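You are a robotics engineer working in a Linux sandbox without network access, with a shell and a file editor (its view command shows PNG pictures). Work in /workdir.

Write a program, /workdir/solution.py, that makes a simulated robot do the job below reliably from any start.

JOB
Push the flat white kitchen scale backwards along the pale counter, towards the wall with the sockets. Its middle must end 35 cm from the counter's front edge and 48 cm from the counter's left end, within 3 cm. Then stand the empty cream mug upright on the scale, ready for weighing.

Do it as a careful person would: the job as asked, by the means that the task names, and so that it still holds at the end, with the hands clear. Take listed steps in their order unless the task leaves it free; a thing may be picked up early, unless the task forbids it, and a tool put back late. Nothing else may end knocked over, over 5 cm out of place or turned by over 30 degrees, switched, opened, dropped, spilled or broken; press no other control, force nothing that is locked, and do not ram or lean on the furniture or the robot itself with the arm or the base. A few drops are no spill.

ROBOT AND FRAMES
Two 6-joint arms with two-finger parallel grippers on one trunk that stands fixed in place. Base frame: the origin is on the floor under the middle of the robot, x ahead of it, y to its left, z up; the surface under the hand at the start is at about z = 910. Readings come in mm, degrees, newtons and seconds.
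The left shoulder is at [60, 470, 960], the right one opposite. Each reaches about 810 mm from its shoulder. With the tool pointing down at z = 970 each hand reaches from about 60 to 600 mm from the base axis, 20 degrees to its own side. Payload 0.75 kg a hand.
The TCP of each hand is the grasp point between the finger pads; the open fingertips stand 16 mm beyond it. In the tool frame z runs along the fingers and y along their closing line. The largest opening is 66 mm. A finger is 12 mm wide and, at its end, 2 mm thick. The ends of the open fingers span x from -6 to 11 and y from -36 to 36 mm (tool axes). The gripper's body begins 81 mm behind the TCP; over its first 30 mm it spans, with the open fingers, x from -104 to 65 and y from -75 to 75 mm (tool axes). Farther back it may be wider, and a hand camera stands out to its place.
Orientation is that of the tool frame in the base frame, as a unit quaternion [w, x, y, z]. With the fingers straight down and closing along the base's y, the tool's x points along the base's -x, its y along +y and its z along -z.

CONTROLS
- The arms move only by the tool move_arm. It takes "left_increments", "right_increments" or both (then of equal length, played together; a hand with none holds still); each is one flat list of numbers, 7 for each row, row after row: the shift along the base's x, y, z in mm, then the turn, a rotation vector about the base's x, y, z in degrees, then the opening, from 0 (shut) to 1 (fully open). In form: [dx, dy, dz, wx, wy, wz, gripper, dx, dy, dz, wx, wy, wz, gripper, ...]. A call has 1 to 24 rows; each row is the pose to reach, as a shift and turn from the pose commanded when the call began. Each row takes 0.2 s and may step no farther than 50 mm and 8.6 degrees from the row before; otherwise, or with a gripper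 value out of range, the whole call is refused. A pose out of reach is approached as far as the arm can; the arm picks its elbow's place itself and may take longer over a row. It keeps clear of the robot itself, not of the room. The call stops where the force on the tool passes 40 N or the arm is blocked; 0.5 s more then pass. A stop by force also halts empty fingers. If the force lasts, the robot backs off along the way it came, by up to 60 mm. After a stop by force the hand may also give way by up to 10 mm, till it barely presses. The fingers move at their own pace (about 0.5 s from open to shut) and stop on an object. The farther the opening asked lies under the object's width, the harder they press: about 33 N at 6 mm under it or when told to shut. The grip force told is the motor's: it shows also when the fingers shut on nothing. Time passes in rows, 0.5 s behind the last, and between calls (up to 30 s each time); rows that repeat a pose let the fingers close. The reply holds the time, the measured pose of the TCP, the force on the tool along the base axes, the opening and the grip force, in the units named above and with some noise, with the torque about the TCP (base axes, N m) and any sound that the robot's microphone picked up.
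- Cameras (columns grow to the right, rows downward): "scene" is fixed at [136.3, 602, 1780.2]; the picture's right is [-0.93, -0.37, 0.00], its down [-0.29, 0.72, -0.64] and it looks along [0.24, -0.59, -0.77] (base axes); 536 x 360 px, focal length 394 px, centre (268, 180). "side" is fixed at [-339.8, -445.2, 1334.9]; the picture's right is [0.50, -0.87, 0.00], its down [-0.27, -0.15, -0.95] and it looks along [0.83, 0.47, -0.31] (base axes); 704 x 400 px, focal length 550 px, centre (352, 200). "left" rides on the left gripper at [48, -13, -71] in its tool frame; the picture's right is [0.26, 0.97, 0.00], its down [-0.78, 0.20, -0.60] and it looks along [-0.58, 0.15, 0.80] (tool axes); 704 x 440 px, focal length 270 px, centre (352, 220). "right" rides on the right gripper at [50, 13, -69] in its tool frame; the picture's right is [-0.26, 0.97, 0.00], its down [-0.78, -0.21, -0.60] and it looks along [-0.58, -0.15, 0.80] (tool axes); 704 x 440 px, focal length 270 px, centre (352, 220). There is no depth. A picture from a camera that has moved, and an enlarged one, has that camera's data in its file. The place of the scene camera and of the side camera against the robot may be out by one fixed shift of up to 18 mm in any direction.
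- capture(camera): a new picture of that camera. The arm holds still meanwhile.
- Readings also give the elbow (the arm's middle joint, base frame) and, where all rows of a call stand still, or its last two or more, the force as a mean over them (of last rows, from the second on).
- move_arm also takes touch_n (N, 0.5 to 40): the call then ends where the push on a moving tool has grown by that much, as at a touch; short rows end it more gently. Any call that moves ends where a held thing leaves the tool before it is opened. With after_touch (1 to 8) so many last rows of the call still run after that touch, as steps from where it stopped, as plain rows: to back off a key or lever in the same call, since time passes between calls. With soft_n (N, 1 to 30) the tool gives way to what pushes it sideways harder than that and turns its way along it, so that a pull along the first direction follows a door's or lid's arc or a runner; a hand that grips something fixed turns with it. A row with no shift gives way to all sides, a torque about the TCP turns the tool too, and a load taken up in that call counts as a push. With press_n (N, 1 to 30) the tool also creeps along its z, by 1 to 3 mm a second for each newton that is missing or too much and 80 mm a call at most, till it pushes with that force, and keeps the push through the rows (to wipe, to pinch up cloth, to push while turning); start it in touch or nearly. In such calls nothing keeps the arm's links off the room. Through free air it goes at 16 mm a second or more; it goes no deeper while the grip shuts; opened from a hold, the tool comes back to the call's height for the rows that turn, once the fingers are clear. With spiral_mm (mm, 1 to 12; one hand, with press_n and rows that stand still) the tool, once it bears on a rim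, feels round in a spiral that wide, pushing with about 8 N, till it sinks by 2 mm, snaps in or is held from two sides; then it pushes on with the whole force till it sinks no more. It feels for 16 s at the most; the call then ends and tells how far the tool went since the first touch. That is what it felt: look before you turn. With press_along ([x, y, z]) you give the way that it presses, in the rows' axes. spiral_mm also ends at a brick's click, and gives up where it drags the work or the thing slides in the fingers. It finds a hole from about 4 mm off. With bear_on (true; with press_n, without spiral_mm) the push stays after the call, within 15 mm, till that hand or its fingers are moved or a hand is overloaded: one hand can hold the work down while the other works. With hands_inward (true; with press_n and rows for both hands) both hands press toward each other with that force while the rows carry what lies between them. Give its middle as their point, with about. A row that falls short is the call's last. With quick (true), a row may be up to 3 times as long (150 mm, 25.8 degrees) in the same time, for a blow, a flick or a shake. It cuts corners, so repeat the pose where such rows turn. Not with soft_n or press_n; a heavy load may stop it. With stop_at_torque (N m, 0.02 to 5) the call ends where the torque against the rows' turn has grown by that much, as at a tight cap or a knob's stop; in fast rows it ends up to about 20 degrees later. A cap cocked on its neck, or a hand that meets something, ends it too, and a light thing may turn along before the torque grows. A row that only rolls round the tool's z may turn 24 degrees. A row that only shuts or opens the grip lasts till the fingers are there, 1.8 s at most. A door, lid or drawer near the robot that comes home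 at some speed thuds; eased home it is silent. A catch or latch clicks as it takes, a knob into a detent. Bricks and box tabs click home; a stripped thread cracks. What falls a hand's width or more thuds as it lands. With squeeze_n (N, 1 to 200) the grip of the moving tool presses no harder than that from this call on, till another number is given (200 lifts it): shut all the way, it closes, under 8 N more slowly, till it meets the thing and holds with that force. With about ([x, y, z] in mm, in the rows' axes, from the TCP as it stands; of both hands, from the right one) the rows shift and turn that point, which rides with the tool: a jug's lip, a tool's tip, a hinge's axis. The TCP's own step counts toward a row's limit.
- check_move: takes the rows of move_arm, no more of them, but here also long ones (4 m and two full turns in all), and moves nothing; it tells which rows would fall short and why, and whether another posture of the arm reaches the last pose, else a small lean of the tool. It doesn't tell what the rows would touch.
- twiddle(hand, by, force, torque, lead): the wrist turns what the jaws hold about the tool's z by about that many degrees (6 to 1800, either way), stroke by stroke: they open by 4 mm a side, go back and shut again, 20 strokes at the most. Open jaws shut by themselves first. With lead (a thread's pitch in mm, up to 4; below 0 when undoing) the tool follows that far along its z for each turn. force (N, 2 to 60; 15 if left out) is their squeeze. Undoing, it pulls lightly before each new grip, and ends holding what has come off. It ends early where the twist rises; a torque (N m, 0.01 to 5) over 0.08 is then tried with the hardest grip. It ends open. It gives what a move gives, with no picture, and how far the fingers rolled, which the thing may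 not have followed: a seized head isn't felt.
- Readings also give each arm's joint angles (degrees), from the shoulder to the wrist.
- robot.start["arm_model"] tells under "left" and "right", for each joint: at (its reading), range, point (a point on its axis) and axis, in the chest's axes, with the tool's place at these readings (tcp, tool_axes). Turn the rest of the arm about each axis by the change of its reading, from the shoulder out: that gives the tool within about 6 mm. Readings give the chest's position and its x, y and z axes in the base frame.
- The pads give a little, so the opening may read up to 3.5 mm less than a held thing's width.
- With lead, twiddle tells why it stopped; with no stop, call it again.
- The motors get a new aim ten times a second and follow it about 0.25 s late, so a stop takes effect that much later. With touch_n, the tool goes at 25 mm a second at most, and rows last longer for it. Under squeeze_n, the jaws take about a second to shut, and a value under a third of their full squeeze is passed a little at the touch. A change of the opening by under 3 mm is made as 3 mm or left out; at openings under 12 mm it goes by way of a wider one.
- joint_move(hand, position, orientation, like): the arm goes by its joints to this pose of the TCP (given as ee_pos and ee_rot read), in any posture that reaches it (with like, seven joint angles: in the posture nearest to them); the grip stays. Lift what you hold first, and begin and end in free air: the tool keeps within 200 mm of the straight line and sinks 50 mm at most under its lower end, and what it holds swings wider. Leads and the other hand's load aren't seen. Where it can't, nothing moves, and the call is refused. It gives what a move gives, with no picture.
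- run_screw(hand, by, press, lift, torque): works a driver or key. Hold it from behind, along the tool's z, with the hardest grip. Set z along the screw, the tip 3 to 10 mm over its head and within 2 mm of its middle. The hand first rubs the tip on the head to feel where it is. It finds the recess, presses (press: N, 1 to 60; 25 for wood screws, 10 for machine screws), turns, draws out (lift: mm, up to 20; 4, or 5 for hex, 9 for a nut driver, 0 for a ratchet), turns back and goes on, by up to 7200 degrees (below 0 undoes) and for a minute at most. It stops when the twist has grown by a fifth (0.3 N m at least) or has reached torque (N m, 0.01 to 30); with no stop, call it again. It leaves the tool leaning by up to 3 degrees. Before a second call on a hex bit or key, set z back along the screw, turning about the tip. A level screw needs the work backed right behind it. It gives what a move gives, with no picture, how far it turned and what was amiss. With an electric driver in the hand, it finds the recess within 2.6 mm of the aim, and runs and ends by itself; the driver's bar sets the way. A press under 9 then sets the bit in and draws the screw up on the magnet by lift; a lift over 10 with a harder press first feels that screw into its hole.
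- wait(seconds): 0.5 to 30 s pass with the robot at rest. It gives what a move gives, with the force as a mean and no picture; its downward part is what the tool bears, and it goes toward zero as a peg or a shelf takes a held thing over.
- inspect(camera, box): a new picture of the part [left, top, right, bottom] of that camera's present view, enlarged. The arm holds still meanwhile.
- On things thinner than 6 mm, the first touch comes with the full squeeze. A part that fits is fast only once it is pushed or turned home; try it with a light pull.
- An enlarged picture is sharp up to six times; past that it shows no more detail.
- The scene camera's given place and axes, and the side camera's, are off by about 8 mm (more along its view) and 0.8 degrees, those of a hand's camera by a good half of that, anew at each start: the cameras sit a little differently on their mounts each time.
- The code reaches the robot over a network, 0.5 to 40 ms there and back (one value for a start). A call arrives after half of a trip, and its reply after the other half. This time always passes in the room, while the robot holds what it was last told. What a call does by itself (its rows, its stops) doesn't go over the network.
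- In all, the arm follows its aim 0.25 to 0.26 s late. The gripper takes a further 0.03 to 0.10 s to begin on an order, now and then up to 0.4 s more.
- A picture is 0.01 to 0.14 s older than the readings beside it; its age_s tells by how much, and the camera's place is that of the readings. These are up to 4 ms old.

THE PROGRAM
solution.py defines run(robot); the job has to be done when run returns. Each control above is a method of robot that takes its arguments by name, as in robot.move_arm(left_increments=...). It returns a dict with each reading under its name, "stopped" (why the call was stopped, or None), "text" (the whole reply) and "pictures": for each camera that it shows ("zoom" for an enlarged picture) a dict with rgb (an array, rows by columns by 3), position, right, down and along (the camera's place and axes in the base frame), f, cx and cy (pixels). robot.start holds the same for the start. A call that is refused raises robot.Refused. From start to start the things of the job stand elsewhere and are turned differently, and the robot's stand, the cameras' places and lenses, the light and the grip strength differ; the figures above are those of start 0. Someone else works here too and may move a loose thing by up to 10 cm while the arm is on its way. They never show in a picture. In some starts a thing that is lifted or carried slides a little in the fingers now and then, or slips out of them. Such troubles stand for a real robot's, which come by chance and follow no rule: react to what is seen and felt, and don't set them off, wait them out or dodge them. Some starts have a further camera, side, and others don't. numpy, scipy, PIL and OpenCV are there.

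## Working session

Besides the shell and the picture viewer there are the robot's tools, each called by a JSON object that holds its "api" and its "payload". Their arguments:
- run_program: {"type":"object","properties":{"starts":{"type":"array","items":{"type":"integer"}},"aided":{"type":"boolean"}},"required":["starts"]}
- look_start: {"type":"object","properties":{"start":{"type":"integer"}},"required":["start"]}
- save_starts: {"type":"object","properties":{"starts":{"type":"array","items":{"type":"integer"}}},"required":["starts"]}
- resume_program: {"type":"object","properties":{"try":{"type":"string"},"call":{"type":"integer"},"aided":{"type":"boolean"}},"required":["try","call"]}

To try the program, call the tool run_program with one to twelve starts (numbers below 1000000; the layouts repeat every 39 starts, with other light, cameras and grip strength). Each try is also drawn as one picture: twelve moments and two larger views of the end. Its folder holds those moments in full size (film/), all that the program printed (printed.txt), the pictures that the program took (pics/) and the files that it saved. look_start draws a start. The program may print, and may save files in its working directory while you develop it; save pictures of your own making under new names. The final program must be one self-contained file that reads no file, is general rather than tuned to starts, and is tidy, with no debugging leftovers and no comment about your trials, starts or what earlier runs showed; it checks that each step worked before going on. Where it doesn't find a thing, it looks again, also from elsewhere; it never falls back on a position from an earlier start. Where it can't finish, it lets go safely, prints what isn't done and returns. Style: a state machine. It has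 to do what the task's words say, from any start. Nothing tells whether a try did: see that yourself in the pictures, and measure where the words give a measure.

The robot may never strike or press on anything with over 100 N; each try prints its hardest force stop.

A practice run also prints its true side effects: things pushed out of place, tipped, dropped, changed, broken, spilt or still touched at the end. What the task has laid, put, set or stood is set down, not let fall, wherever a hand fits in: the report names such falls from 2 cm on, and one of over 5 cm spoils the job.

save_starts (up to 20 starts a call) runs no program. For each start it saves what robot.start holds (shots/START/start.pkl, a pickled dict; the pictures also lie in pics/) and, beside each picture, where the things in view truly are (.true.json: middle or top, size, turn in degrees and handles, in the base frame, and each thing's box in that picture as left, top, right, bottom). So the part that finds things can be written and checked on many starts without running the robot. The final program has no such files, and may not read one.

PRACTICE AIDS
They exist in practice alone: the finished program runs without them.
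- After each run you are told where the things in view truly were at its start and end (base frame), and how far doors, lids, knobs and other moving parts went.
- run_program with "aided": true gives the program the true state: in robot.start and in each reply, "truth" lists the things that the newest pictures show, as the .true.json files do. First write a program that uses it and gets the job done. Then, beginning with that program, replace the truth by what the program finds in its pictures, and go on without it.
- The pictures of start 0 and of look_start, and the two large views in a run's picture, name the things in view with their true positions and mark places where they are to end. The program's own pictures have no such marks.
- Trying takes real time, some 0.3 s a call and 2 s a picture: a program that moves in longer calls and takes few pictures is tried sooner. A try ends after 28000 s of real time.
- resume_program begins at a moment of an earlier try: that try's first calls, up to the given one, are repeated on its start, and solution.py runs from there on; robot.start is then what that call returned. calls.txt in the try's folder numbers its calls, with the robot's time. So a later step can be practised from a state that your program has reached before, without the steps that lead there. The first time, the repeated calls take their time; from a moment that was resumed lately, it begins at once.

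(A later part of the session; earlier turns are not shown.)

{"api": "run_program", "payload": {"starts": [39,40,42,45,46,50,53,55,56,57,52,43], "aided": true}}

```text
start 39: the program ran to its end; ended at 120 s after 57 calls; force stops 0; side effects: none; picture: runs/013_start39/film.png
truly, at the start (base frame, mm): kitchen scale middle [484.0, -253.0, 919.0], turned -90.0 degrees; tea counter worktop top [579.0, -450.0, 910.0], turned -90.0 degrees; mug middle [342.0, -63.0, 957.0], turned -89.0 degrees; kitchen scale tare button middle [398.0, -308.0, 929.0], slid to -0.0 (shut 0.0, open 2.0); teaspoon middle [370.0, -500.0, 917.0], turned 90.0 degrees; mug middle [491.0, 218.0, 957.0], turned 90.0 degrees; electric cooking pot heat dial middle [553.0, -510.0, 962.0], turned to 210.0 degrees (shut 210.0, open 0.0); kettle switch middle [573.0, 83.0, 948.0], turned to 0.0 degrees (shut 0.0, open 14.0); dial middle [380.0, -670.0, 958.0], turned to 0.0 degrees (shut 0.0, open 355.0); kitchen timer middle [380.0, -670.0, 927.0], turned -90.0 degrees; top tea counter drawer middle [516.0, -12.0, 787.0], slid to 0.0 (shut 0.0, open 475.0); kettle lid middle [670.0, 135.0, 1125.0], turned to -0.0 degrees (shut 0.0, open 82.0); electric cooking pot lid middle [683.0, -510.0, 1125.0], turned -90.0 degrees; kettle middle [670.0, 107.0, 1024.0], turned -90.0 degrees; electric cooking pot middle [683.0, -510.0, 1005.0], turned -90.0 degrees; kettle base middle [670.0, 138.0, 921.0], turned -90.0 degrees
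truly, at the end (base frame, mm): kitchen scale middle [486.0, -340.0, 919.0], turned -91.0 degrees; tea counter worktop top [579.0, -450.0, 910.0], turned -90.0 degrees; mug middle [489.0, -364.0, 975.0], turned -93.0 degrees; teaspoon middle [370.0, -500.0, 917.0], turned 90.0 degrees; kitchen scale tare button middle [399.0, -394.0, 929.0], slid to -0.0 (shut 0.0, open 2.0); dial middle [380.0, -670.0, 958.0], turned to 0.0 degrees (shut 0.0, open 355.0); kitchen timer middle [380.0, -670.0, 927.0], turned -90.0 degrees; electric cooking pot heat dial middle [553.0, -510.0, 962.0], turned to 210.0 degrees (shut 210.0, open 0.0); mug middle [491.0, 218.0, 957.0], turned 90.0 degrees; electric cooking pot lid middle [683.0, -510.0, 1125.0], turned -90.0 degrees
truly, parts that move: kitchen scale tare button slides from 0 (shut) to 2 (open) mm: -0 at the start, -0 to -0 on the way, -0 at the end; electric cooking pot heat dial turns from 210 (shut) to 0 (open) degrees: 210 at the start, 210 to 210 on the way, 210 at the end; kettle switch turns from 0 (shut) to 14 (open) degrees: 0 at the start, 0 to 0 on the way, 0 at the end; dial turns from 0 (shut) to 355 (open) degrees: 0 at the start, 0 to 0 on the way, 0 at the end; top tea counter drawer slides from 0 (shut) to 475 (open) mm: 0 at the start, 0 to 0 on the way, 0 at the end; kettle lid turns from 0 (shut) to 82 (open) degrees: -0 at the start, -0 to -0 on the way, -0 at the end
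push: the scale isn't before the fingers
Not done: the scale is 211 mm from its place

start 40: the program ran to its end; ended at 272 s after 173 calls; force stops 0; side effects: none; picture: runs/013_start40/film.png
truly, at the start (base frame, mm): kitchen scale middle [443.0, -26.0, 919.0], turned -90.0 degrees; tea counter worktop top [579.0, -400.0, 910.0], turned -90.0 degrees; mug middle [397.0, 129.0, 957.0], turned -165.0 degrees; kitchen scale tare button middle [357.0, -81.0, 929.0], slid to -0.0 (shut 0.0, open 2.0); mug middle [500.0, 268.0, 957.0], turned 90.0 degrees; teaspoon middle [370.0, -450.0, 917.0], turned 90.0 degrees; kettle switch middle [573.0, 133.0, 948.0], turned to 0.0 degrees (shut 0.0, open 14.0); electric cooking pot heat dial middle [553.0, -460.0, 962.0], turned to 210.0 degrees (shut 210.0, open 0.0); top tea counter drawer middle [516.0, 38.0, 787.0], slid to 0.0 (shut 0.0, open 475.0); kettle lid middle [670.0, 185.0, 1125.0], turned to -0.0 degrees (shut 0.0, open 82.0); kettle middle [670.0, 157.0, 1024.0], turned -90.0 degrees
truly, at the end (base frame, mm): kitchen scale middle [625.0, -119.0, 919.0], turned -89.0 degrees; tea counter worktop top [579.0, -400.0, 910.0], turned -90.0 degrees; mug middle [618.0, -126.0, 975.0], turned -156.0 degrees; dial middle [380.0, -620.0, 958.0], turned to 0.0 degrees (shut 0.0, open 355.0); teaspoon middle [370.0, -450.0, 917.0], turned 90.0 degrees; kitchen timer middle [380.0, -620.0, 927.0], turned -90.0 degrees; electric cooking pot heat dial middle [553.0, -460.0, 962.0], turned to 210.0 degrees (shut 210.0, open 0.0); mug middle [500.0, 268.0, 957.0], turned 90.0 degrees; electric cooking pot lid middle [683.0, -460.0, 1125.0], turned -90.0 degrees; electric cooking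 pot middle [683.0, -460.0, 1005.0], turned -90.0 degrees
truly, parts that move: kitchen scale tare button slides from 0 (shut) to 2 (open) mm: -0 at the start, -0 to -0 on the way, -0 at the end; kettle switch turns from 0 (shut) to 14 (open) degrees: 0 at the start, 0 to 0 on the way, 0 at the end; electric cooking pot heat dial turns from 210 (shut) to 0 (open) degrees: 210 at the start, 210 to 210 on the way, 210 at the end; top tea counter drawer slides from 0 (shut) to 475 (open) mm: 0 at the start, 0 to 0 on the way, 0 at the end; kettle lid turns from 0 (shut) to 82 (open) degrees: -0 at the start, -0 to -0 on the way, -0 at the end; dial turns from 0 (shut) to 355 (open) degrees: 0 at the start, 0 to 0 on the way, 0 at the end; second tea counter drawer slides from 0 (shut) to 475 (open) mm: 0 at the start, 0 to 0 on the way, 0 at the end
pick_up: the mug isn't where it was
Done.

start 42: the program ran to its end; ended at 237 s after 164 calls; force stops 6, the hardest at 40 N; side effects: none; picture: runs/013_start42/film.png
truly, at the start (base frame, mm): kitchen scale middle [398.0, -190.0, 919.0], turned -90.0 degrees; tea counter worktop top [579.0, -400.0, 910.0], turned -90.0 degrees; mug middle [320.0, 24.0, 957.0], turned -24.0 degrees; kitchen scale tare button middle [312.0, -245.0, 929.0], slid to -0.0 (shut 0.0, open 2.0); teaspoon middle [370.0, -450.0, 917.0], turned 90.0 degrees; mug middle [430.0, 233.0, 957.0], turned 90.0 degrees; electric cooking pot heat dial middle [553.0, -460.0, 962.0], turned to 210.0 degrees (shut 210.0, open 0.0); kettle switch middle [573.0, 133.0, 948.0], turned to 0.0 degrees (shut 0.0, open 14.0); dial middle [380.0, -620.0, 958.0], turned to 0.0 degrees (shut 0.0, open 355.0); top tea counter drawer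 middle [516.0, 38.0, 787.0], slid to 0.0 (shut 0.0, open 475.0); kitchen timer middle [380.0, -620.0, 927.0], turned -90.0 degrees; electric cooking pot lid middle [683.0, -460.0, 1125.0], turned -90.0 degrees; kettle lid middle [671.0, 185.0, 1125.0], turned to -0.0 degrees (shut 0.0, open 82.0); kettle middle [670.0, 157.0, 1024.0], turned -90.0 degrees; electric cooking pot middle [683.0, -460.0, 1005.0], turned -90.0 degrees
truly, at the end (base frame, mm): kitchen scale middle [627.0, -135.0, 919.0], turned -103.0 degrees; tea counter worktop top [579.0, -400.0, 910.0], turned -90.0 degrees; mug middle [320.0, 24.0, 957.0], turned -24.0 degrees; dial middle [380.0, -620.0, 958.0], turned to 0.0 degrees (shut 0.0, open 355.0); teaspoon middle [370.0, -450.0, 917.0], turned 90.0 degrees; kitchen timer middle [380.0, -620.0, 927.0], turned -90.0 degrees; electric cooking pot heat dial middle [553.0, -460.0, 962.0], turned to 210.0 degrees (shut 210.0, open 0.0); mug middle [430.0, 233.0, 957.0], turned 90.0 degrees; electric cooking pot lid middle [683.0, -460.0, 1125.0], turned -90.0 degrees; electric cooking pot middle [683.0, -460.0, 1005.0], turned -90.0 degrees
truly, parts that move: kitchen scale tare button slides from 0 (shut) to 2 (open) mm: -0 at the start, -0 to -0 on the way, -0 at the end; electric cooking pot heat dial turns from 210 (shut) to 0 (open) degrees: 210 at the start, 210 to 210 on the way, 210 at the end; kettle switch turns from 0 (shut) to 14 (open) degrees: 0 at the start, 0 to 0 on the way, 0 at the end; dial turns from 0 (shut) to 355 (open) degrees: 0 at the start, 0 to 0 on the way, 0 at the end; top tea counter drawer slides from 0 (shut) to 475 (open) mm: 0 at the start, 0 to 0 on the way, 0 at the end; kettle lid turns from 0 (shut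) to 82 (open) degrees: -0 at the start, -0 to -0 on the way, -0 at the end; second tea counter drawer slides from 0 (shut) to 475 (open) mm: 0 at the start, 0 to 0 on the way, 0 at the end; left tea counter cupboard door turns from 0 (shut) to 94 (open) degrees: 0 at the start, 0 to 0 on the way, 0 at the end
feel_height: the scale isn't before the fingers
Not done: the mug isn't on the scale

start 45: the program ran to its end; ended at 227 s after 149 calls; force stops 1, the hardest at 40 N; side effects: none; picture: runs/013_start45/film.png
truly, at the start (base frame, mm): kitchen scale middle [451.0, -201.0, 919.0], turned -90.0 degrees; tea counter worktop top [579.0, -400.0, 910.0], turned -90.0 degrees; mug middle [350.0, -38.0, 957.0], turned -8.0 degrees; kitchen scale tare button middle [365.0, -256.0, 929.0], slid to -0.0 (shut 0.0, open 2.0); teaspoon middle [370.0, -450.0, 917.0], turned 90.0 degrees; electric cooking pot heat dial middle [553.0, -460.0, 962.0], turned to 210.0 degrees (shut 210.0, open 0.0); mug middle [430.0, 154.0, 957.0], turned 90.0 degrees; kettle lid middle [671.0, 185.0, 1125.0], turned to -0.0 degrees (shut 0.0, open 82.0); dial middle [380.0, -620.0, 958.0], turned to 0.0 degrees (shut 0.0, open 355.0); electric cooking pot lid middle [683.0, -460.0, 1125.0], turned -90.0 degrees; kitchen timer middle [380.0, -620.0, 927.0], turned -90.0 degrees; kettle switch middle [573.0, 133.0, 948.0], turned to 0.0 degrees (shut 0.0, open 14.0); kettle middle [670.0, 157.0, 1024.0], turned -90.0 degrees; electric cooking pot middle [683.0, -460.0, 1005.0], turned -90.0 degrees; kettle base middle [670.0, 188.0, 921.0], turned -90.0 degrees
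truly, at the end (base frame, mm): kitchen scale middle [624.0, -134.0, 919.0], turned -110.0 degrees; tea counter worktop top [579.0, -400.0, 910.0], turned -90.0 degrees; mug middle [642.0, -155.0, 975.0], turned -5.0 degrees; teaspoon middle [370.0, -450.0, 917.0], turned 90.0 degrees; dial middle [380.0, -620.0, 958.0], turned to 0.0 degrees (shut 0.0, open 355.0); kitchen timer middle [380.0, -620.0, 927.0], turned -90.0 degrees; electric cooking pot heat dial middle [553.0, -460.0, 962.0], turned to 210.0 degrees (shut 210.0, open 0.0); mug middle [430.0, 154.0, 957.0], turned 90.0 degrees; electric cooking pot lid middle [683.0, -460.0, 1125.0], turned -90.0 degrees; electric cooking pot middle [683.0, -460.0, 1005.0], turned -90.0 degrees
truly, parts that move: kitchen scale tare button slides from 0 (shut) to 2 (open) mm: -0 at the start, -0 to -0 on the way, -0 at the end; electric cooking pot heat dial turns from 210 (shut) to 0 (open) degrees: 210 at the start, 210 to 210 on the way, 210 at the end; kettle lid turns from 0 (shut) to 82 (open) degrees: -0 at the start, -0 to -0 on the way, -0 at the end; dial turns from 0 (shut) to 355 (open) degrees: 0 at the start, 0 to 0 on the way, 0 at the end; kettle switch turns from 0 (shut) to 14 (open) degrees: 0 at the start, 0 to 0 on the way, 0 at the end; top tea counter drawer slides from 0 (shut) to 475 (open) mm: 0 at the start, 0 to 0 on the way, 0 at the end; second tea counter drawer slides from 0 (shut) to 475 (open) mm: 0 at the start, 0 to 0 on the way, 0 at the end
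push: the scale isn't before the fingers
Done.

start 46: the program ran to its end; ended at 166 s after 119 calls; force stops 1, the hardest at 40 N; side effects: none; picture: runs/013_start46/film.png
truly, at the start (base frame, mm): kitchen scale middle [425.0, -230.0, 919.0], turned -90.0 degrees; tea counter worktop top [579.0, -400.0, 910.0], turned -90.0 degrees; mug middle [337.0, 61.0, 957.0], turned -69.0 degrees; kitchen scale tare button middle [339.0, -285.0, 929.0], slid to -0.0 (shut 0.0, open 2.0); teaspoon middle [370.0, -450.0, 917.0], turned 90.0 degrees; electric cooking pot heat dial middle [553.0, -460.0, 962.0], turned to 210.0 degrees (shut 210.0, open 0.0); mug middle [356.0, 268.0, 957.0], turned 90.0 degrees; dial middle [380.0, -620.0, 958.0], turned to 0.0 degrees (shut 0.0, open 355.0); kitchen timer middle [380.0, -620.0, 927.0], turned -90.0 degrees; electric cooking pot lid middle [683.0, -460.0, 1125.0], turned -90.0 degrees; kettle switch middle [573.0, 133.0, 948.0], turned to 0.0 degrees (shut 0.0, open 14.0); electric cooking pot middle [683.0, -460.0, 1005.0], turned -90.0 degrees; top tea counter drawer middle [516.0, 38.0, 787.0], slid to 0.0 (shut 0.0, open 475.0); kettle lid middle [671.0, 185.0, 1125.0], turned to -0.0 degrees (shut 0.0, open 82.0); kettle middle [670.0, 157.0, 1024.0], turned -90.0 degrees
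truly, at the end (base frame, mm): kitchen scale middle [627.0, -133.0, 919.0], turned -94.0 degrees; tea counter worktop top [579.0, -400.0, 910.0], turned -90.0 degrees; mug middle [647.0, -144.0, 975.0], turned -52.0 degrees; dial middle [380.0, -620.0, 958.0], turned to 0.0 degrees (shut 0.0, open 355.0); teaspoon middle [370.0, -450.0, 917.0], turned 90.0 degrees; kitchen timer middle [380.0, -620.0, 927.0], turned -90.0 degrees; mug middle [356.0, 268.0, 957.0], turned 90.0 degrees; electric cooking pot heat dial middle [553.0, -460.0, 962.0], turned to 210.0 degrees (shut 210.0, open 0.0); electric cooking pot lid middle [683.0, -460.0, 1125.0], turned -90.0 degrees; electric cooking pot middle [683.0, -460.0, 1005.0], turned -90.0 degrees
truly, parts that move: kitchen scale tare button slides from 0 (shut) to 2 (open) mm: -0 at the start, -0 to -0 on the way, -0 at the end; electric cooking pot heat dial turns from 210 (shut) to 0 (open) degrees: 210 at the start, 210 to 210 on the way, 210 at the end; dial turns from 0 (shut) to 355 (open) degrees: 0 at the start, 0 to 0 on the way, 0 at the end; kettle switch turns from 0 (shut) to 14 (open) degrees: 0 at the start, 0 to 0 on the way, 0 at the end; top tea counter drawer slides from 0 (shut) to 475 (open) mm: 0 at the start, 0 to 0 on the way, 0 at the end; kettle lid turns from 0 (shut) to 82 (open) degrees: -0 at the start, -0 to -0 on the way, -0 at the end; left tea counter cupboard door turns from 0 (shut) to 94 (open) degrees: 0 at the start, 0 to 0 on the way, 0 at the end; second tea counter drawer slides from 0 (shut) to 475 (open) mm: 0 at the start, 0 to 0 on the way, 0 at the end
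Done.

start 50: the program ran to its end; ended at 138 s after 85 calls; force stops 0; side effects: none; picture: runs/013_start50/film.png
truly, at the start (base frame, mm): kitchen scale middle [467.0, -107.0, 919.0], turned -90.0 degrees; tea counter worktop top [579.0, -400.0, 910.0], turned -90.0 degrees; mug middle [320.0, 87.0, 957.0], turned 166.0 degrees; kitchen scale tare button middle [381.0, -162.0, 929.0], slid to -0.0 (shut 0.0, open 2.0); teaspoon middle [370.0, -450.0, 917.0], turned 90.0 degrees; mug middle [509.0, 268.0, 957.0], turned 90.0 degrees; kettle switch middle [573.0, 133.0, 948.0], turned to 0.0 degrees (shut 0.0, open 14.0); electric cooking pot heat dial middle [553.0, -460.0, 962.0], turned to 210.0 degrees (shut 210.0, open 0.0); kettle lid middle [671.0, 185.0, 1125.0], turned to -0.0 degrees (shut 0.0, open 82.0); top tea counter drawer middle [516.0, 38.0, 787.0], slid to 0.0 (shut 0.0, open 475.0); kettle middle [670.0, 157.0, 1024.0], turned -90.0 degrees; kettle base middle [670.0, 188.0, 921.0], turned -90.0 degrees
truly, at the end (base frame, mm): kitchen scale middle [574.0, -98.0, 919.0], turned -90.0 degrees; tea counter worktop top [579.0, -400.0, 910.0], turned -90.0 degrees; mug middle [576.0, -91.0, 975.0], turned 111.0 degrees; teaspoon middle [370.0, -450.0, 917.0], turned 90.0 degrees; dial middle [380.0, -620.0, 958.0], turned to 0.0 degrees (shut 0.0, open 355.0); kitchen timer middle [380.0, -620.0, 927.0], turned -90.0 degrees; electric cooking pot heat dial middle [553.0, -460.0, 962.0], turned to 210.0 degrees (shut 210.0, open 0.0); mug middle [509.0, 268.0, 957.0], turned 90.0 degrees; electric cooking pot lid middle [683.0, -460.0, 1125.0], turned -90.0 degrees; electric cooking pot middle [683.0, -460.0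, 1005.0], turned -90.0 degrees; kitchen scale tare button middle [488.0, -153.0, 929.0], slid to -0.0 (shut 0.0, open 2.0)
truly, parts that move: kitchen scale tare button slides from 0 (shut) to 2 (open) mm: -0 at the start, -0 to -0 on the way, -0 at the end; kettle switch turns from 0 (shut) to 14 (open) degrees: 0 at the start, 0 to 0 on the way, 0 at the end; electric cooking pot heat dial turns from 210 (shut) to 0 (open) degrees: 210 at the start, 210 to 210 on the way, 210 at the end; kettle lid turns from 0 (shut) to 82 (open) degrees: -0 at the start, -0 to -0 on the way, -0 at the end; top tea counter drawer slides from 0 (shut) to 475 (open) mm: 0 at the start, 0 to 0 on the way, 0 at the end; dial turns from 0 (shut) to 355 (open) degrees: 0 at the start, 0 to 0 on the way, 0 at the end; second tea counter drawer slides from 0 (shut) to 475 (open) mm: 0 at the start, 0 to 0 on the way, 0 at the end
Not done: the scale is 63 mm from its place

start 53: the program ran to its end; ended at 202 s after 135 calls; force stops 0; side effects: none; picture: runs/013_start53/film.png
truly, at the start (base frame, mm): kitchen scale middle [366.0, 29.0, 919.0], turned -90.0 degrees; tea counter worktop top [579.0, -200.0, 910.0], turned -90.0 degrees; mug middle [343.0, 203.0, 957.0], turned -180.0 degrees; kitchen scale tare button middle [280.0, -26.0, 929.0], slid to -0.0 (shut 0.0, open 2.0); mug middle [430.0, 370.0, 957.0], turned 90.0 degrees; teaspoon middle [370.0, -250.0, 917.0], turned 90.0 degrees; kettle switch middle [573.0, 333.0, 948.0], turned to 0.0 degrees (shut 0.0, open 14.0); electric cooking pot heat dial middle [553.0, -260.0, 962.0], turned to 210.0 degrees (shut 210.0, open 0.0); top tea counter drawer middle [516.0, 238.0, 787.0],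 slid to 0.0 (shut 0.0, open 475.0); kettle lid middle [671.0, 385.0, 1125.0], turned to -0.0 degrees (shut 0.0, open 82.0); dial middle [380.0, -420.0, 958.0], turned to 0.0 degrees (shut 0.0, open 355.0); kettle middle [670.0, 357.0, 1024.0], turned -90.0 degrees; kitchen timer middle [380.0, -420.0, 927.0], turned -90.0 degrees
truly, at the end (base frame, mm): kitchen scale middle [625.0, 74.0, 919.0], turned -91.0 degrees; tea counter worktop top [579.0, -200.0, 910.0], turned -90.0 degrees; mug middle [650.0, 62.0, 975.0], turned -64.0 degrees; dial middle [380.0, -420.0, 958.0], turned to 0.0 degrees (shut 0.0, open 355.0); kitchen timer middle [380.0, -420.0, 927.0], turned -90.0 degrees; mug middle [430.0, 370.0, 957.0], turned 90.0 degrees; teaspoon middle [370.0, -250.0, 917.0], turned 90.0 degrees; induction plate heat dial middle [429.0, -760.0, 947.0], turned to 210.0 degrees (shut 210.0, open 0.0); kettle switch middle [573.0, 333.0, 948.0], turned to 0.0 degrees (shut 0.0, open 14.0); electric cooking pot heat dial middle [553.0, -260.0, 962.0], turned to 210.0 degrees (shut 210.0, open 0.0); kettle lid middle [671.0, 385.0, 1125.0], turned to -0.0 degrees (shut 0.0, open 82.0); induction plate middle [605.0, -680.0, 942.0], turned -90.0 degrees
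truly, parts that move: kitchen scale tare button slides from 0 (shut) to 2 (open) mm: -0 at the start, -0 to -0 on the way, -0 at the end; kettle switch turns from 0 (shut) to 14 (open) degrees: 0 at the start, 0 to 0 on the way, 0 at the end; electric cooking pot heat dial turns from 210 (shut) to 0 (open) degrees: 210 at the start, 210 to 210 on the way, 210 at the end; top tea counter drawer slides from 0 (shut) to 475 (open) mm: 0 at the start, 0 to 0 on the way, 0 at the end; kettle lid turns from 0 (shut) to 82 (open) degrees: -0 at the start, -0 to -0 on the way, -0 at the end; dial turns from 0 (shut) to 355 (open) degrees: 0 at the start, 0 to 0 on the way, 0 at the end; induction plate heat dial turns from 210 (shut) to 0 (open) degrees: 210 at the start, 210 to 210 on the way, 210 at the end; second tea counter drawer slides from 0 (shut) to 475 (open) mm: 0 at the start, 0 to 0 on the way, 0 at the end
feel_height: the scale isn't before the fingers
Done.

start 55: the program ran to its end; ended at 156 s after 114 calls; force stops 0; side effects: none; picture: runs/013_start55/film.png
truly, at the start (base frame, mm): kitchen scale middle [419.0, -239.0, 919.0], turned -90.0 degrees; tea counter worktop top [579.0, -450.0, 910.0], turned -90.0 degrees; mug middle [391.0, -60.0, 957.0], turned 148.0 degrees; kitchen scale tare button middle [333.0, -294.0, 929.0], slid to -0.0 (shut 0.0, open 2.0); teaspoon middle [370.0, -500.0, 917.0], turned 90.0 degrees; electric cooking pot heat dial middle [553.0, -510.0, 962.0], turned to 210.0 degrees (shut 210.0, open 0.0); mug middle [430.0, 92.0, 957.0], turned 90.0 degrees; dial middle [380.0, -670.0, 958.0], turned to 0.0 degrees (shut 0.0, open 355.0); kettle lid middle [671.0, 135.0, 1125.0], turned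 to -0.0 degrees (shut 0.0, open 82.0); electric cooking pot lid middle [683.0, -510.0, 1125.0], turned -90.0 degrees; kitchen timer middle [380.0, -670.0, 927.0], turned -90.0 degrees
truly, at the end (base frame, mm): kitchen scale middle [622.0, -185.0, 919.0], turned -101.0 degrees; tea counter worktop top [579.0, -450.0, 910.0], turned -90.0 degrees; mug middle [647.0, -171.0, 975.0], turned 76.0 degrees; teaspoon middle [370.0, -500.0, 917.0], turned 90.0 degrees; dial middle [380.0, -670.0, 958.0], turned to 0.0 degrees (shut 0.0, open 355.0); kitchen timer middle [380.0, -670.0, 927.0], turned -90.0 degrees; electric cooking pot heat dial middle [553.0, -510.0, 962.0], turned to 210.0 degrees (shut 210.0, open 0.0); electric cooking pot lid middle [683.0, -510.0, 1125.0], turned -90.0 degrees; kitchen scale tare button middle [527.0, -222.0, 929.0], slid to -0.0 (shut 0.0, open 2.0); electric cooking pot middle [683.0, -510.0, 1005.0], turned -90.0 degrees
truly, parts that move: kitchen scale tare button slides from 0 (shut) to 2 (open) mm: -0 at the start, -0 to -0 on the way, -0 at the end; electric cooking pot heat dial turns from 210 (shut) to 0 (open) degrees: 210 at the start, 210 to 210 on the way, 210 at the end; dial turns from 0 (shut) to 355 (open) degrees: 0 at the start, 0 to 0 on the way, 0 at the end; kettle lid turns from 0 (shut) to 82 (open) degrees: -0 at the start, -0 to -0 on the way, -0 at the end; kettle switch turns from 0 (shut) to 14 (open) degrees: 0 at the start, 0 to 0 on the way, 0 at the end; top tea counter drawer slides from 0 (shut) to 475 (open) mm: 0 at the start, 0 to 0 on the way, 0 at the end; second tea counter drawer slides from 0 (shut) to 475 (open) mm: 0 at the start, 0 to 0 on the way, 0 at the end
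Done.

start 56: the program ran to its end; ended at 237 s after 165 calls; force stops 0; side effects: none; picture: runs/013_start56/film.png
truly, at the start (base frame, mm): kitchen scale middle [559.0, 47.0, 919.0], turned -90.0 degrees; tea counter worktop top [579.0, -200.0, 910.0], turned -90.0 degrees; mug middle [318.0, 221.0, 957.0], turned -30.0 degrees; induction plate heat dial middle [429.0, -760.0, 947.0], turned to 210.0 degrees (shut 210.0, open 0.0); dial middle [380.0, -420.0, 958.0], turned to 0.0 degrees (shut 0.0, open 355.0); induction plate middle [605.0, -680.0, 942.0], turned -90.0 degrees; kitchen timer middle [380.0, -420.0, 927.0], turned -90.0 degrees; kettle switch middle [573.0, 333.0, 948.0], turned to 0.0 degrees (shut 0.0, open 14.0); mug middle [478.0, 468.0, 957.0], turned 90.0 degrees; top tea counter drawer middle [516.0, 238.0, 787.0], slid to 0.0 (shut 0.0, open 475.0); kettle lid middle [671.0, 385.0, 1125.0], turned to -0.0 degrees (shut 0.0, open 82.0); kettle middle [670.0, 357.0, 1024.0], turned -90.0 degrees
truly, at the end (base frame, mm): kitchen scale middle [624.0, 66.0, 919.0], turned -93.0 degrees; tea counter worktop top [579.0, -200.0, 910.0], turned -90.0 degrees; mug middle [648.0, 49.0, 975.0], turned -65.0 degrees; dial middle [380.0, -420.0, 958.0], turned to 0.0 degrees (shut 0.0, open 355.0); kitchen timer middle [380.0, -420.0, 927.0], turned -90.0 degrees; mug middle [478.0, 468.0, 957.0], turned 90.0 degrees; teaspoon middle [370.0, -250.0, 917.0], turned 90.0 degrees; induction plate heat dial middle [429.0, -760.0, 947.0], turned to 210.0 degrees (shut 210.0, open 0.0); kettle switch middle [573.0, 333.0, 948.0], turned to 0.0 degrees (shut 0.0, open 14.0); electric cooking pot heat dial middle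 [553.0, -260.0, 962.0], turned to 210.0 degrees (shut 210.0, open 0.0); kettle lid middle [671.0, 385.0, 1125.0], turned to -0.0 degrees (shut 0.0, open 82.0); induction plate middle [605.0, -680.0, 942.0], turned -90.0 degrees; kettle middle [670.0, 357.0, 1024.0], turned -90.0 degrees
truly, parts that move: induction plate heat dial turns from 210 (shut) to 0 (open) degrees: 210 at the start, 210 to 210 on the way, 210 at the end; dial turns from 0 (shut) to 355 (open) degrees: 0 at the start, 0 to 0 on the way, 0 at the end; kettle switch turns from 0 (shut) to 14 (open) degrees: 0 at the start, 0 to 0 on the way, 0 at the end; top tea counter drawer slides from 0 (shut) to 475 (open) mm: 0 at the start, 0 to 0 on the way, 0 at the end; kettle lid turns from 0 (shut) to 82 (open) degrees: -0 at the start, -0 to -0 on the way, -0 at the end; electric cooking pot heat dial turns from 210 (shut) to 0 (open) degrees: 210 at the start, 210 to 210 on the way, 210 at the end; kitchen scale tare button slides from 0 (shut) to 2 (open) mm: -0 at the start, -0 to -0 on the way, -0 at the end; second tea counter drawer slides from 0 (shut) to 475 (open) mm: 0 at the start, 0 to 0 on the way, 0 at the end
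Done.

start 57: the program ran to its end; ended at 223 s after 152 calls; force stops 0; side effects: none; picture: runs/013_start57/film.png
truly, at the start (base frame, mm): kitchen scale middle [370.0, -198.0, 919.0], turned -90.0 degrees; tea counter worktop top [579.0, -400.0, 910.0], turned -90.0 degrees; mug middle [316.0, 41.0, 957.0], turned 69.0 degrees; kitchen scale tare button middle [284.0, -253.0, 929.0], slid to -0.0 (shut 0.0, open 2.0); mug middle [430.0, 156.0, 957.0], turned 90.0 degrees; teaspoon middle [370.0, -450.0, 917.0], turned 90.0 degrees; kettle switch middle [573.0, 133.0, 948.0], turned to 0.0 degrees (shut 0.0, open 14.0); top tea counter drawer middle [516.0, 38.0, 787.0], slid to 0.0 (shut 0.0, open 475.0); electric cooking pot heat dial middle [553.0, -460.0, 962.0], turned to 210.0 degrees (shut 210.0, open 0.0); kettle lid middle [671.0, 185.0, 1125.0], turned to -0.0 degrees (shut 0.0, open 82.0); kettle middle [670.0, 157.0, 1024.0], turned -90.0 degrees
truly, at the end (base frame, mm): kitchen scale middle [622.0, -130.0, 919.0], turned -94.0 degrees; tea counter worktop top [579.0, -400.0, 910.0], turned -90.0 degrees; mug middle [631.0, -123.0, 975.0], turned 69.0 degrees; dial middle [380.0, -620.0, 958.0], turned to 0.0 degrees (shut 0.0, open 355.0); teaspoon middle [370.0, -450.0, 917.0], turned 90.0 degrees; kitchen timer middle [380.0, -620.0, 927.0], turned -90.0 degrees; electric cooking pot heat dial middle [553.0, -460.0, 962.0], turned to 210.0 degrees (shut 210.0, open 0.0); electric cooking pot lid middle [683.0, -460.0, 1125.0], turned -90.0 degrees; mug middle [430.0, 156.0, 957.0], turned 90.0 degrees; electric cooking pot middle [683.0, -460.0, 1005.0], turned -90.0 degrees
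truly, parts that move: kitchen scale tare button slides from 0 (shut) to 2 (open) mm: -0 at the start, -0 to -0 on the way, -0 at the end; kettle switch turns from 0 (shut) to 14 (open) degrees: 0 at the start, 0 to 0 on the way, 0 at the end; top tea counter drawer slides from 0 (shut) to 475 (open) mm: 0 at the start, 0 to 0 on the way, 0 at the end; electric cooking pot heat dial turns from 210 (shut) to 0 (open) degrees: 210 at the start, 210 to 210 on the way, 210 at the end; kettle lid turns from 0 (shut) to 82 (open) degrees: -0 at the start, -0 to -0 on the way, -0 at the end; dial turns from 0 (shut) to 355 (open) degrees: 0 at the start, 0 to 0 on the way, 0 at the end; second tea counter drawer slides from 0 (shut) to 475 (open) mm: 0 at the start, 0 to 0 on the way, 0 at the end
pick_up: the mug isn't where it was
Done.

start 52: the program ran to its end; ended at 239 s after 141 calls; force stops 0; side effects: none; picture: runs/013_start52/film.png
truly, at the start (base frame, mm): kitchen scale middle [439.0, -67.0, 919.0], turned -90.0 degrees; tea counter worktop top [579.0, -400.0, 910.0], turned -90.0 degrees; mug middle [438.0, 90.0, 957.0], turned -165.0 degrees; kitchen scale tare button middle [353.0, -122.0, 929.0], slid to -0.0 (shut 0.0, open 2.0); mug middle [521.0, 268.0, 957.0], turned 90.0 degrees; kettle switch middle [573.0, 133.0, 948.0], turned to 0.0 degrees (shut 0.0, open 14.0); teaspoon middle [370.0, -450.0, 917.0], turned 90.0 degrees; top tea counter drawer middle [516.0, 38.0, 787.0], slid to 0.0 (shut 0.0, open 475.0); kettle lid middle [671.0, 185.0, 1125.0], turned to -0.0 degrees (shut 0.0, open 82.0); kettle middle [670.0, 157.0, 1024.0], turned -90.0 degrees; kettle base middle [670.0, 188.0, 921.0], turned -90.0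 degrees
truly, at the end (base frame, mm): kitchen scale middle [629.0, -121.0, 919.0], turned -89.0 degrees; tea counter worktop top [579.0, -400.0, 910.0], turned -90.0 degrees; mug middle [529.0, 8.0, 957.0], turned -155.0 degrees; teaspoon middle [370.0, -450.0, 917.0], turned 90.0 degrees; dial middle [380.0, -620.0, 958.0], turned to 0.0 degrees (shut 0.0, open 355.0); kitchen timer middle [380.0, -620.0, 927.0], turned -90.0 degrees; electric cooking pot heat dial middle [553.0, -460.0, 962.0], turned to 210.0 degrees (shut 210.0, open 0.0); mug middle [521.0, 268.0, 957.0], turned 90.0 degrees; electric cooking pot lid middle [683.0, -460.0, 1125.0], turned -90.0 degrees; electric cooking pot middle [683.0, -460.0, 1005.0], turned -90.0 degrees
truly, parts that move: kitchen scale tare button slides from 0 (shut) to 2 (open) mm: -0 at the start, -0 to -0 on the way, -0 at the end; kettle switch turns from 0 (shut) to 14 (open) degrees: 0 at the start, 0 to 0 on the way, 0 at the end; top tea counter drawer slides from 0 (shut) to 475 (open) mm: 0 at the start, 0 to 0 on the way, 0 at the end; kettle lid turns from 0 (shut) to 82 (open) degrees: -0 at the start, -0 to -0 on the way, -0 at the end; dial turns from 0 (shut) to 355 (open) degrees: 0 at the start, 0 to 0 on the way, 0 at the end; electric cooking pot heat dial turns from 210 (shut) to 0 (open) degrees: 210 at the start, 210 to 210 on the way, 210 at the end; second tea counter drawer slides from 0 (shut) to 475 (open) mm: 0 at the start, 0 to 0 on the way, 0 at the end
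pick_up: the mug isn't where it was
carry: the mug slipped out
Not done: the mug isn't on the scale

start 43: the program ran to its end; ended at 233 s after 171 calls; force stops 3, the hardest at 53 N; side effects: none; picture: runs/013_start43/film.png
truly, at the start (base frame, mm): kitchen scale middle [462.0, -140.0, 919.0], turned -90.0 degrees; tea counter worktop top [579.0, -400.0, 910.0], turned -90.0 degrees; mug middle [343.0, 129.0, 957.0], turned -138.0 degrees; kitchen scale tare button middle [376.0, -195.0, 929.0], slid to -0.0 (shut 0.0, open 2.0); mug middle [383.0, 268.0, 957.0], turned 90.0 degrees; teaspoon middle [370.0, -450.0, 917.0], turned 90.0 degrees; kettle switch middle [573.0, 133.0, 948.0], turned to 0.0 degrees (shut 0.0, open 14.0); top tea counter drawer middle [516.0, 38.0, 787.0], slid to 0.0 (shut 0.0, open 475.0); kettle lid middle [671.0, 185.0, 1125.0], turned to -0.0 degrees (shut 0.0, open 82.0); electric cooking pot heat dial middle [553.0, -460.0, 962.0], turned to 210.0 degrees (shut 210.0, open 0.0); kettle middle [670.0, 157.0, 1024.0], turned -90.0 degrees; kettle base middle [670.0, 188.0, 921.0], turned -90.0 degrees
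truly, at the end (base frame, mm): kitchen scale middle [625.0, -135.0, 919.0], turned -101.0 degrees; tea counter worktop top [579.0, -400.0, 910.0], turned -90.0 degrees; mug middle [617.0, -139.0, 975.0], turned -151.0 degrees; dial middle [380.0, -620.0, 958.0], turned to 0.0 degrees (shut 0.0, open 355.0); teaspoon middle [370.0, -450.0, 917.0], turned 90.0 degrees; kitchen timer middle [380.0, -620.0, 927.0], turned -90.0 degrees; mug middle [383.0, 268.0, 957.0], turned 90.0 degrees; electric cooking pot heat dial middle [553.0, -460.0, 962.0], turned to 210.0 degrees (shut 210.0, open 0.0); electric cooking pot lid middle [683.0, -460.0, 1125.0], turned -90.0 degrees; electric cooking pot middle [683.0, -460.0, 1005.0], turned -90.0 degrees
truly, parts that move: kitchen scale tare button slides from 0 (shut) to 2 (open) mm: -0 at the start, -0 to -0 on the way, -0 at the end; kettle switch turns from 0 (shut) to 14 (open) degrees: 0 at the start, 0 to 0 on the way, 0 at the end; top tea counter drawer slides from 0 (shut) to 475 (open) mm: 0 at the start, 0 to 0 on the way, 0 at the end; kettle lid turns from 0 (shut) to 82 (open) degrees: -0 at the start, -0 to -0 on the way, -0 at the end; electric cooking pot heat dial turns from 210 (shut) to 0 (open) degrees: 210 at the start, 210 to 210 on the way, 210 at the end; dial turns from 0 (shut) to 355 (open) degrees: 0 at the start, 0 to 0 on the way, 0 at the end; second tea counter drawer slides from 0 (shut) to 475 (open) mm: 0 at the start, 0 to 0 on the way, 0 at the end
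Done.
```

```bash
cd /workdir; cat dev/tr.py; for s in 39 50 42 52; do echo "== $s"; python3 dev/tr.py 013_start$s 0 400 h | cut -c1-220; done
```

```text
import sys,re
# tr.py run from to [filter]
L=open(f'runs/{sys.argv[1]}/trace.txt').read().split('\n'); a,b=int(sys.argv[2]),int(sys.argv[3]); mode=sys.argv[4] if len(sys.argv)>4 else 's'
n=0
for l in L:
    m=re.search(r'#(\d+)',l); n=int(m.group(1)) if m else n
    if not a<=n<=b: continue
    l=re.sub(r' +',' ',l).replace('[ ','[').replace(' ]',']').replace('array','')
    if 's' in mode and 'm' not in mode: l=re.sub(r' TM.*','',l)
    if 'm' in mode and 's' not in mode: l=re.sub(r'\|TS.*? TM','TM',l)
    if 'h' in mode and not (l.startswith('#') or '!!' in l or 'STOP' in l) or 'h' in mode and re.search('FIND_MUG|RECOVER|SHOVE|FEEL_H',l): continue
    if ' mv ' in l: l=re.sub(r'(\d)\.\d',r'\1',l).replace(' w66','').replace('.]',']').replace('. ',' ')
    print(l[:190])
== 39
#0 0s SEARCH |TS[484. -253.]0 TM[341.7 -44.] z910.0 t0
#5 8s SURVEY |TS[484. -253.]0 d[7.4 7.6]1.7 TM[341.7 -44.] z910.0 t0
#13 24s CHOOSE miss[142.8 76.6] others[] |TS[484. -253.]0 d[0.1 -2.]0.4 TM[341.7 -44.] z910.0 t0 d[1.3 -1.4]5
#13 24s PUSH right hold42 tilt0 shift[89.9 48.2] |TS[484. -253.]0 d[0.1 -2.]0.4 TM[341.7 -44.] z910.0 t0 d[1.3 -1.4]5
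 !! Setback("the scale isn't before the fingers")
#19 34s SURVEY |TS[485. -316.]-1 d[-0.3 65.3]1.4 TM[341.7 -44.] z910.0 t0 d[1.3 -1.4]5
#23 42s CHOOSE miss[140.4 163.9] others[([493. , 199.6])] |TS[486. -340.]-1 d[3.2 -5.6]0.4 TM[341.7 -44.] z910.0 t0 d[2.8 -3.9]2
#23 42s PICK_UP right s1 t9 h12 turn0 to[489.2 -345.6]1023.0 |TS[486. -340.]-1 d[3.2 -5.6]0.4 TM[341.7 -44.] z910.0 t0 d[2.8 -3.9]2
#30 68s CARRY |TS[486. -340.]-1 d[3.2 -5.6]0.4 TM[342.3 -43.] z910.0 t0 d[-2.9 3.6]1
#43 77s SET_DOWN |TS[486. -340.]-1 d[3.2 -5.6]0.4 TM[489. -345.] z944.0 t2 d[-7.6 15.5]6
#50 86s SURVEY |TS[486. -340.]-1 d[3.2 -5.6]0.4 TM[490. -345.] z928.0 t0 d[-0.8 -0.6]6
#55 100s CHOOSE miss[142. 155.4] others[([494.5, 193.5])] |TS[486. -340.]-1 d[7.5 -6.]-0.5 TM[490. -345.] z928.0 t0 d[6.5 -5.5]6
#57 120s END |TS[486. -340.]-1 d[7.5 -6.]-0.5 TM[490. -345.] z928.0 t0 d[6.5 -5.5]6
== 50
#0 0s SEARCH |TS[467. -107.]0 TM[338.4 82.4] z910.0 t0
#5 8s SURVEY |TS[467. -107.]0 d[15.6 -14.6]1.0 TM[338.4 82.4] z910.0 t0
#13 26s CHOOSE miss[160.2 -20.8] others[] |TS[467. -107.]0 d[4. -17.3]0.1 TM[338.4 82.4] z910.0 t0 d[22.6 -31.7]-1
#13 26s PUSH right hold0 tilt18 shift[160.7 -5.5] |TS[467. -107.]0 d[4. -17.3]0.1 TM[338.4 82.4] z910.0 t0 d[22.6 -31.7]-1
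#44 60s SURVEY |TS[574. -98.]0 d[0.6 -14.1]0.1 TM[338.4 82.4] z910.0 t0 d[22.6 -31.7]-1
#52 76s CHOOSE miss[52.1 -33.5] others[([514. , 234.9])] |TS[574. -98.]0 d[4. -9.4]0.3 TM[338.4 82.4] z910.0 t0 d[1.6 -14.]-1
#52 76s PICK_UP right s-1 t33 h72 turn-54 to[578. -107.4]1023.0 |TS[574. -98.]0 d[4. -9.4]0.3 TM[338.4 82.4] z910.0 t0 d[1.6 -14.]-1
#62 99s CARRY |TS[574. -98.]0 d[4. -9.4]0.3 TM[337.4 82.4] z910.0 t0 d[0.9 0.1]-1
#73 108s SET_DOWN |TS[574. -98.]0 d[4. -9.4]0.3 TM[579.1 -108.6] z947.0 t1 d[-15.6 11.9]53
#80 117s SURVEY |TS[574. -98.]0 d[4. -9.4]0.3 TM[582.8 -108.7] z928.0 t0 d[-4.8 1.3]0
#84 127s CHOOSE miss[51.9 -36.1] others[([511. , 232.1])] |TS[574. -98.]0 d[9. -21.4]0.4 TM[582.8 -108.7] z928.0 t0 d[9.2 -18.1]0
#85 138s END |TS[574. -98.]0 d[9. -21.4]0.4 TM[582.8 -108.7] z928.0 t0 d[9.2 -18.1]0
== 42
#0 0s SEARCH |TS[398. -190.]0 TM[302.6 31.7] z910.0 t0
#7 11s SURVEY |TS[398. -190.]0 d[11.7 -2.4]-1.1 TM[302.6 31.7] z910.0 t0
#13 22s CHOOSE miss[229.6 63.3] others[([440.5, 215.3])] |TS[398. -190.]0 d[5.4 -3.4]0.2 TM[302.6 31.7] z910.0 t0 d[8.9 -3.8]0
#13 22s PUSH right hold30 tilt12 shift[116. 42.4] |TS[398. -190.]0 d[5.4 -3.4]0.2 TM[302.6 31.7] z910.0 t0 d[8.9 -3.8]0
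 !! Setback("the scale isn't before the fingers")
#22 39s SURVEY |TS[392. -252.]0 d[0.5 53.8]0.2 TM[302.6 31.7] z910.0 t0 d[8.9 -3.8]0
#26 49s CHOOSE miss[235.5 127.1] others[([439. , 222.1])] |TS[392. -252.]0 d[6.4 2.7]0.3 TM[302.6 31.7] z910.0 t0 d[7.4 2.9]3
#26 49s PUSH right hold54 tilt12 shift[153.6 126.7] |TS[392. -252.]0 d[6.4 2.7]0.3 TM[302.6 31.7] z910.0 t0 d[7.4 2.9]3
 #47 mv r at[312 -317 932] err[-14 -12 -1] F[8 5 5] BIG sag[1 0 0 -1 -1 1] STOP stopped in row 4 (right hand): the force on the tool passed its limit 
 #49 mv r at[323 -307 931] err[-25 -20 -3] F[10 6 2] BIG sag[1 0 0 -1 -1 1] STOP stopped in row 4 (right hand): the force on the tool passed its limit 
 #51 mv r at[345 -285 931] err[-25 -16 -5] F[10 5 5] BIG sag[1 0 0 -1 -1 1] STOP stopped in row 6 (right hand): the force on the tool passed its limit 
#53 82s SURVEY |TS[433. -215.]-1 d[0.8 -2.6]1.3 TM[302.6 31.7] z910.0 t0 d[7.4 2.9]3
#57 92s CHOOSE miss[193.8 88.3] others[([437.5, 219.9])] |TS[433. -215.]-1 d[6.5 0.6]-0.1 TM[302.6 31.7] z910.0 t0 d[7.4 2.2]0
#57 92s PUSH right hold36 tilt6 shift[139.2 63.4] |TS[433. -215.]-1 d[6.5 0.6]-0.1 TM[302.6 31.7] z910.0 t0 d[7.4 2.2]0
 #81 mv r at[376 -256 933] err[-5 -2 -0] F[6 4 3] STOP stopped in row 5 (right hand): the force on the tool passed its limit 
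 #83 mv r at[398 -242 933] err[-6 1 -2] F[11 8 4] STOP stopped in row 5 (right hand): the force on the tool passed its limit 
 #85 mv r at[407 -237 932] err[-21 -4 -3] F[9 6 3] BIG sag[0 0 -0 -0 -1 1] STOP stopped in row 3 (right hand): the force on the tool passed its limit 
#87 126s SURVEY |TS[506. -182.]-6 d[-2.1 -0.9]4.9 TM[302.6 31.7] z910.0 t0 d[7.4 2.2]0
#91 135s CHOOSE miss[120.4 53.7] others[([443.5, 219.3])] |TS[506. -182.]-6 d[14.9 2.6]-0.4 TM[302.6 31.7] z910.0 t0 d[13.4 4.5]0
#91 135s PUSH right hold42 tilt12 shift[65.6 29.2] |TS[506. -182.]-6 d[14.9 2.6]-0.4 TM[302.6 31.7] z910.0 t0 d[13.4 4.5]0
#120 167s SURVEY |TS[573. -158.]-10 d[-2.1 1.]3.6 TM[302.6 31.7] z910.0 t0 d[13.4 4.5]0
#124 177s CHOOSE miss[53.7 26.9] others[([436. , 214.1])] |TS[573. -158.]-10 d[7.5 -2.3]-0.4 TM[302.6 31.7] z910.0 t0 d[7.4 0.9]0
#124 177s PUSH right hold48 tilt12 shift[54.2 25.8] |TS[573. -158.]-10 d[7.5 -2.3]-0.4 TM[302.6 31.7] z910.0 t0 d[7.4 0.9]0
#153 207s SURVEY |TS[627. -135.]-13 d[-0.2 -1.7]2.6 TM[302.6 31.7] z910.0 t0 d[7.4 0.9]0
#162 228s CHOOSE miss[-1. 4.9] others[([298. , 31.8]), ([437.5, 221.])] |TS[627. -135.]-13 d[8.3 3.3]0.5 TM[302.6 31.7] z910.0 t0 d[7.4 6.3]-3
#164 238s END |TS[627. -135.]-13 d[8.3 3.3]0.5 TM[302.6 31.7] z910.0 t0 d[7.4 6.3]-3
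== 52
#0 0s SEARCH |TS[439. -67.]0 TM[456.4 94.9] z910.0 t0
#6 10s SURVEY |TS[439. -67.]0 d[6.4 2.3]1.4 TM[456.4 94.9] z910.0 t0 d[3.6 4.1]None
#13 24s CHOOSE miss[187.9 -59.3] others[([521.5, 254.7])] |TS[439. -67.]0 d[-0.3 0.6]0.5 TM[456.4 94.9] z910.0 t0 d[0.6 2.3]0
#13 24s PICK_UP left s-1 t6 h-126 turn0 to[405. 124.4]1005.0 |TS[439. -67.]0 d[-0.3 0.6]0.5 TM[456.4 94.9] z910.0 t0 d[0.6 2.3]0
 !! Setback("the mug isn't where it was")
#18 38s SURVEY |TS[439. -67.]0 d[-0.3 0.6]0.5 TM[392.4 165.9] z910.0 t0 d[-0.9 0.1]None
#22 48s CHOOSE miss[188.2 -59.9] others[([521.5, 253.5])] |TS[439. -67.]0 d[0.4 0.3]0.6 TM[392.4 165.9] z910.0 t0 d[0.1 0.6]-6
#22 48s PUSH left hold-48 tilt30 shift[93. -60.9] |TS[439. -67.]0 d[0.4 0.3]0.6 TM[392.4 165.9] z910.0 t0 d[0.1 0.6]-6
#53 80s SURVEY |TS[533. -127.]1 d[3.6 3.2]-0.4 TM[392.4 165.9] z910.0 t0 d[0.1 0.6]-6
#56 88s CHOOSE miss[93.2 -3.1] others[([524.5, 251.1])] |TS[533. -127.]1 d[4. -0.5]-0.0 TM[392.4 165.9] z910.0 t0 d[0.1 1.2]0
#56 88s PUSH right hold0 tilt18 shift[93.3 -1.7] |TS[533. -127.]1 d[4. -0.5]-0.0 TM[392.4 165.9] z910.0 t0 d[0.1 1.2]0
#87 120s SURVEY |TS[629. -121.]1 d[3.1 -11.3]-0.0 TM[392.4 165.9] z910.0 t0 d[0.1 1.2]0
#91 130s CHOOSE miss[-3.8 -7.9] others[([521.5, 250.1])] |TS[629. -121.]1 d[3.1 -2.7]-0.6 TM[392.4 165.9] z910.0 t0 d[-1.4 0.2]-3
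#91 130s PICK_UP left s-1 t6 h-126 turn0 to[405. 68.5]1005.0 |TS[629. -121.]1 d[3.1 -2.7]-0.6 TM[392.4 165.9] z910.0 t0 d[-1.4 0.2]-3
#99 154s CARRY |TS[629. -121.]1 d[3.1 -2.7]-0.6 TM[389.8 161.6] z910.0 t0 d[-0.7 4.7]4
#104 158s SET_DOWN |TS[629. -121.]1 d[3.1 -2.7]-0.6 TM[408.8 68.] z910.0 t8 d[-6.1 16.9]3
#110 166s SURVEY |TS[629. -121.]1 d[3.1 -2.7]-0.6 TM[415.8 71.] z910.0 t0 d[-10.8 -2.5]3
#114 176s CHOOSE miss[-3.7 -7.4] others[([521.5, 251.2])] |TS[629. -121.]1 d[2.2 -1.5]-0.6 TM[415.8 71.] z910.0 t0 d[-0.8 0.2]-9
#114 176s PICK_UP right s1 t45 h42 turn0 to[631.2 -122.5]1023.0 |TS[629. -121.]1 d[2.2 -1.5]-0.6 TM[415.8 71.] z910.0 t0 d[-0.8 0.2]-9
#121 198s CARRY |TS[629. -121.]1 d[2.2 -1.5]-0.6 TM[414.8 73.] z908.0 t2 d[2.5 -3.4]-9
 #130 mv r at[533 -17 1047] err[1 0 6] F[-1 -0 0] w0 STOP stopped in row 4 (right hand): the held thing left the tool; the comma
 !! Setback('the mug slipped out')
#132 210s SURVEY |TS[629. -121.]1 d[2.2 -1.5]-0.6 TM[546.2 16.] z910.0 t0 d[-8.7 -54.6]-25
#139 228s CHOOSE miss[-2.8 -15.2] others[([524.5, 247.2])] |TS[629. -121.]1 d[10.5 -1.8]0.1 TM[546.2 16.] z910.0 t0 d[5.3 0.2]2
#141 239s END |TS[629. -121.]1 d[10.5 -1.8]0.1 TM[546.2 16.] z910.0 t0 d[5.3 0.2]2
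```

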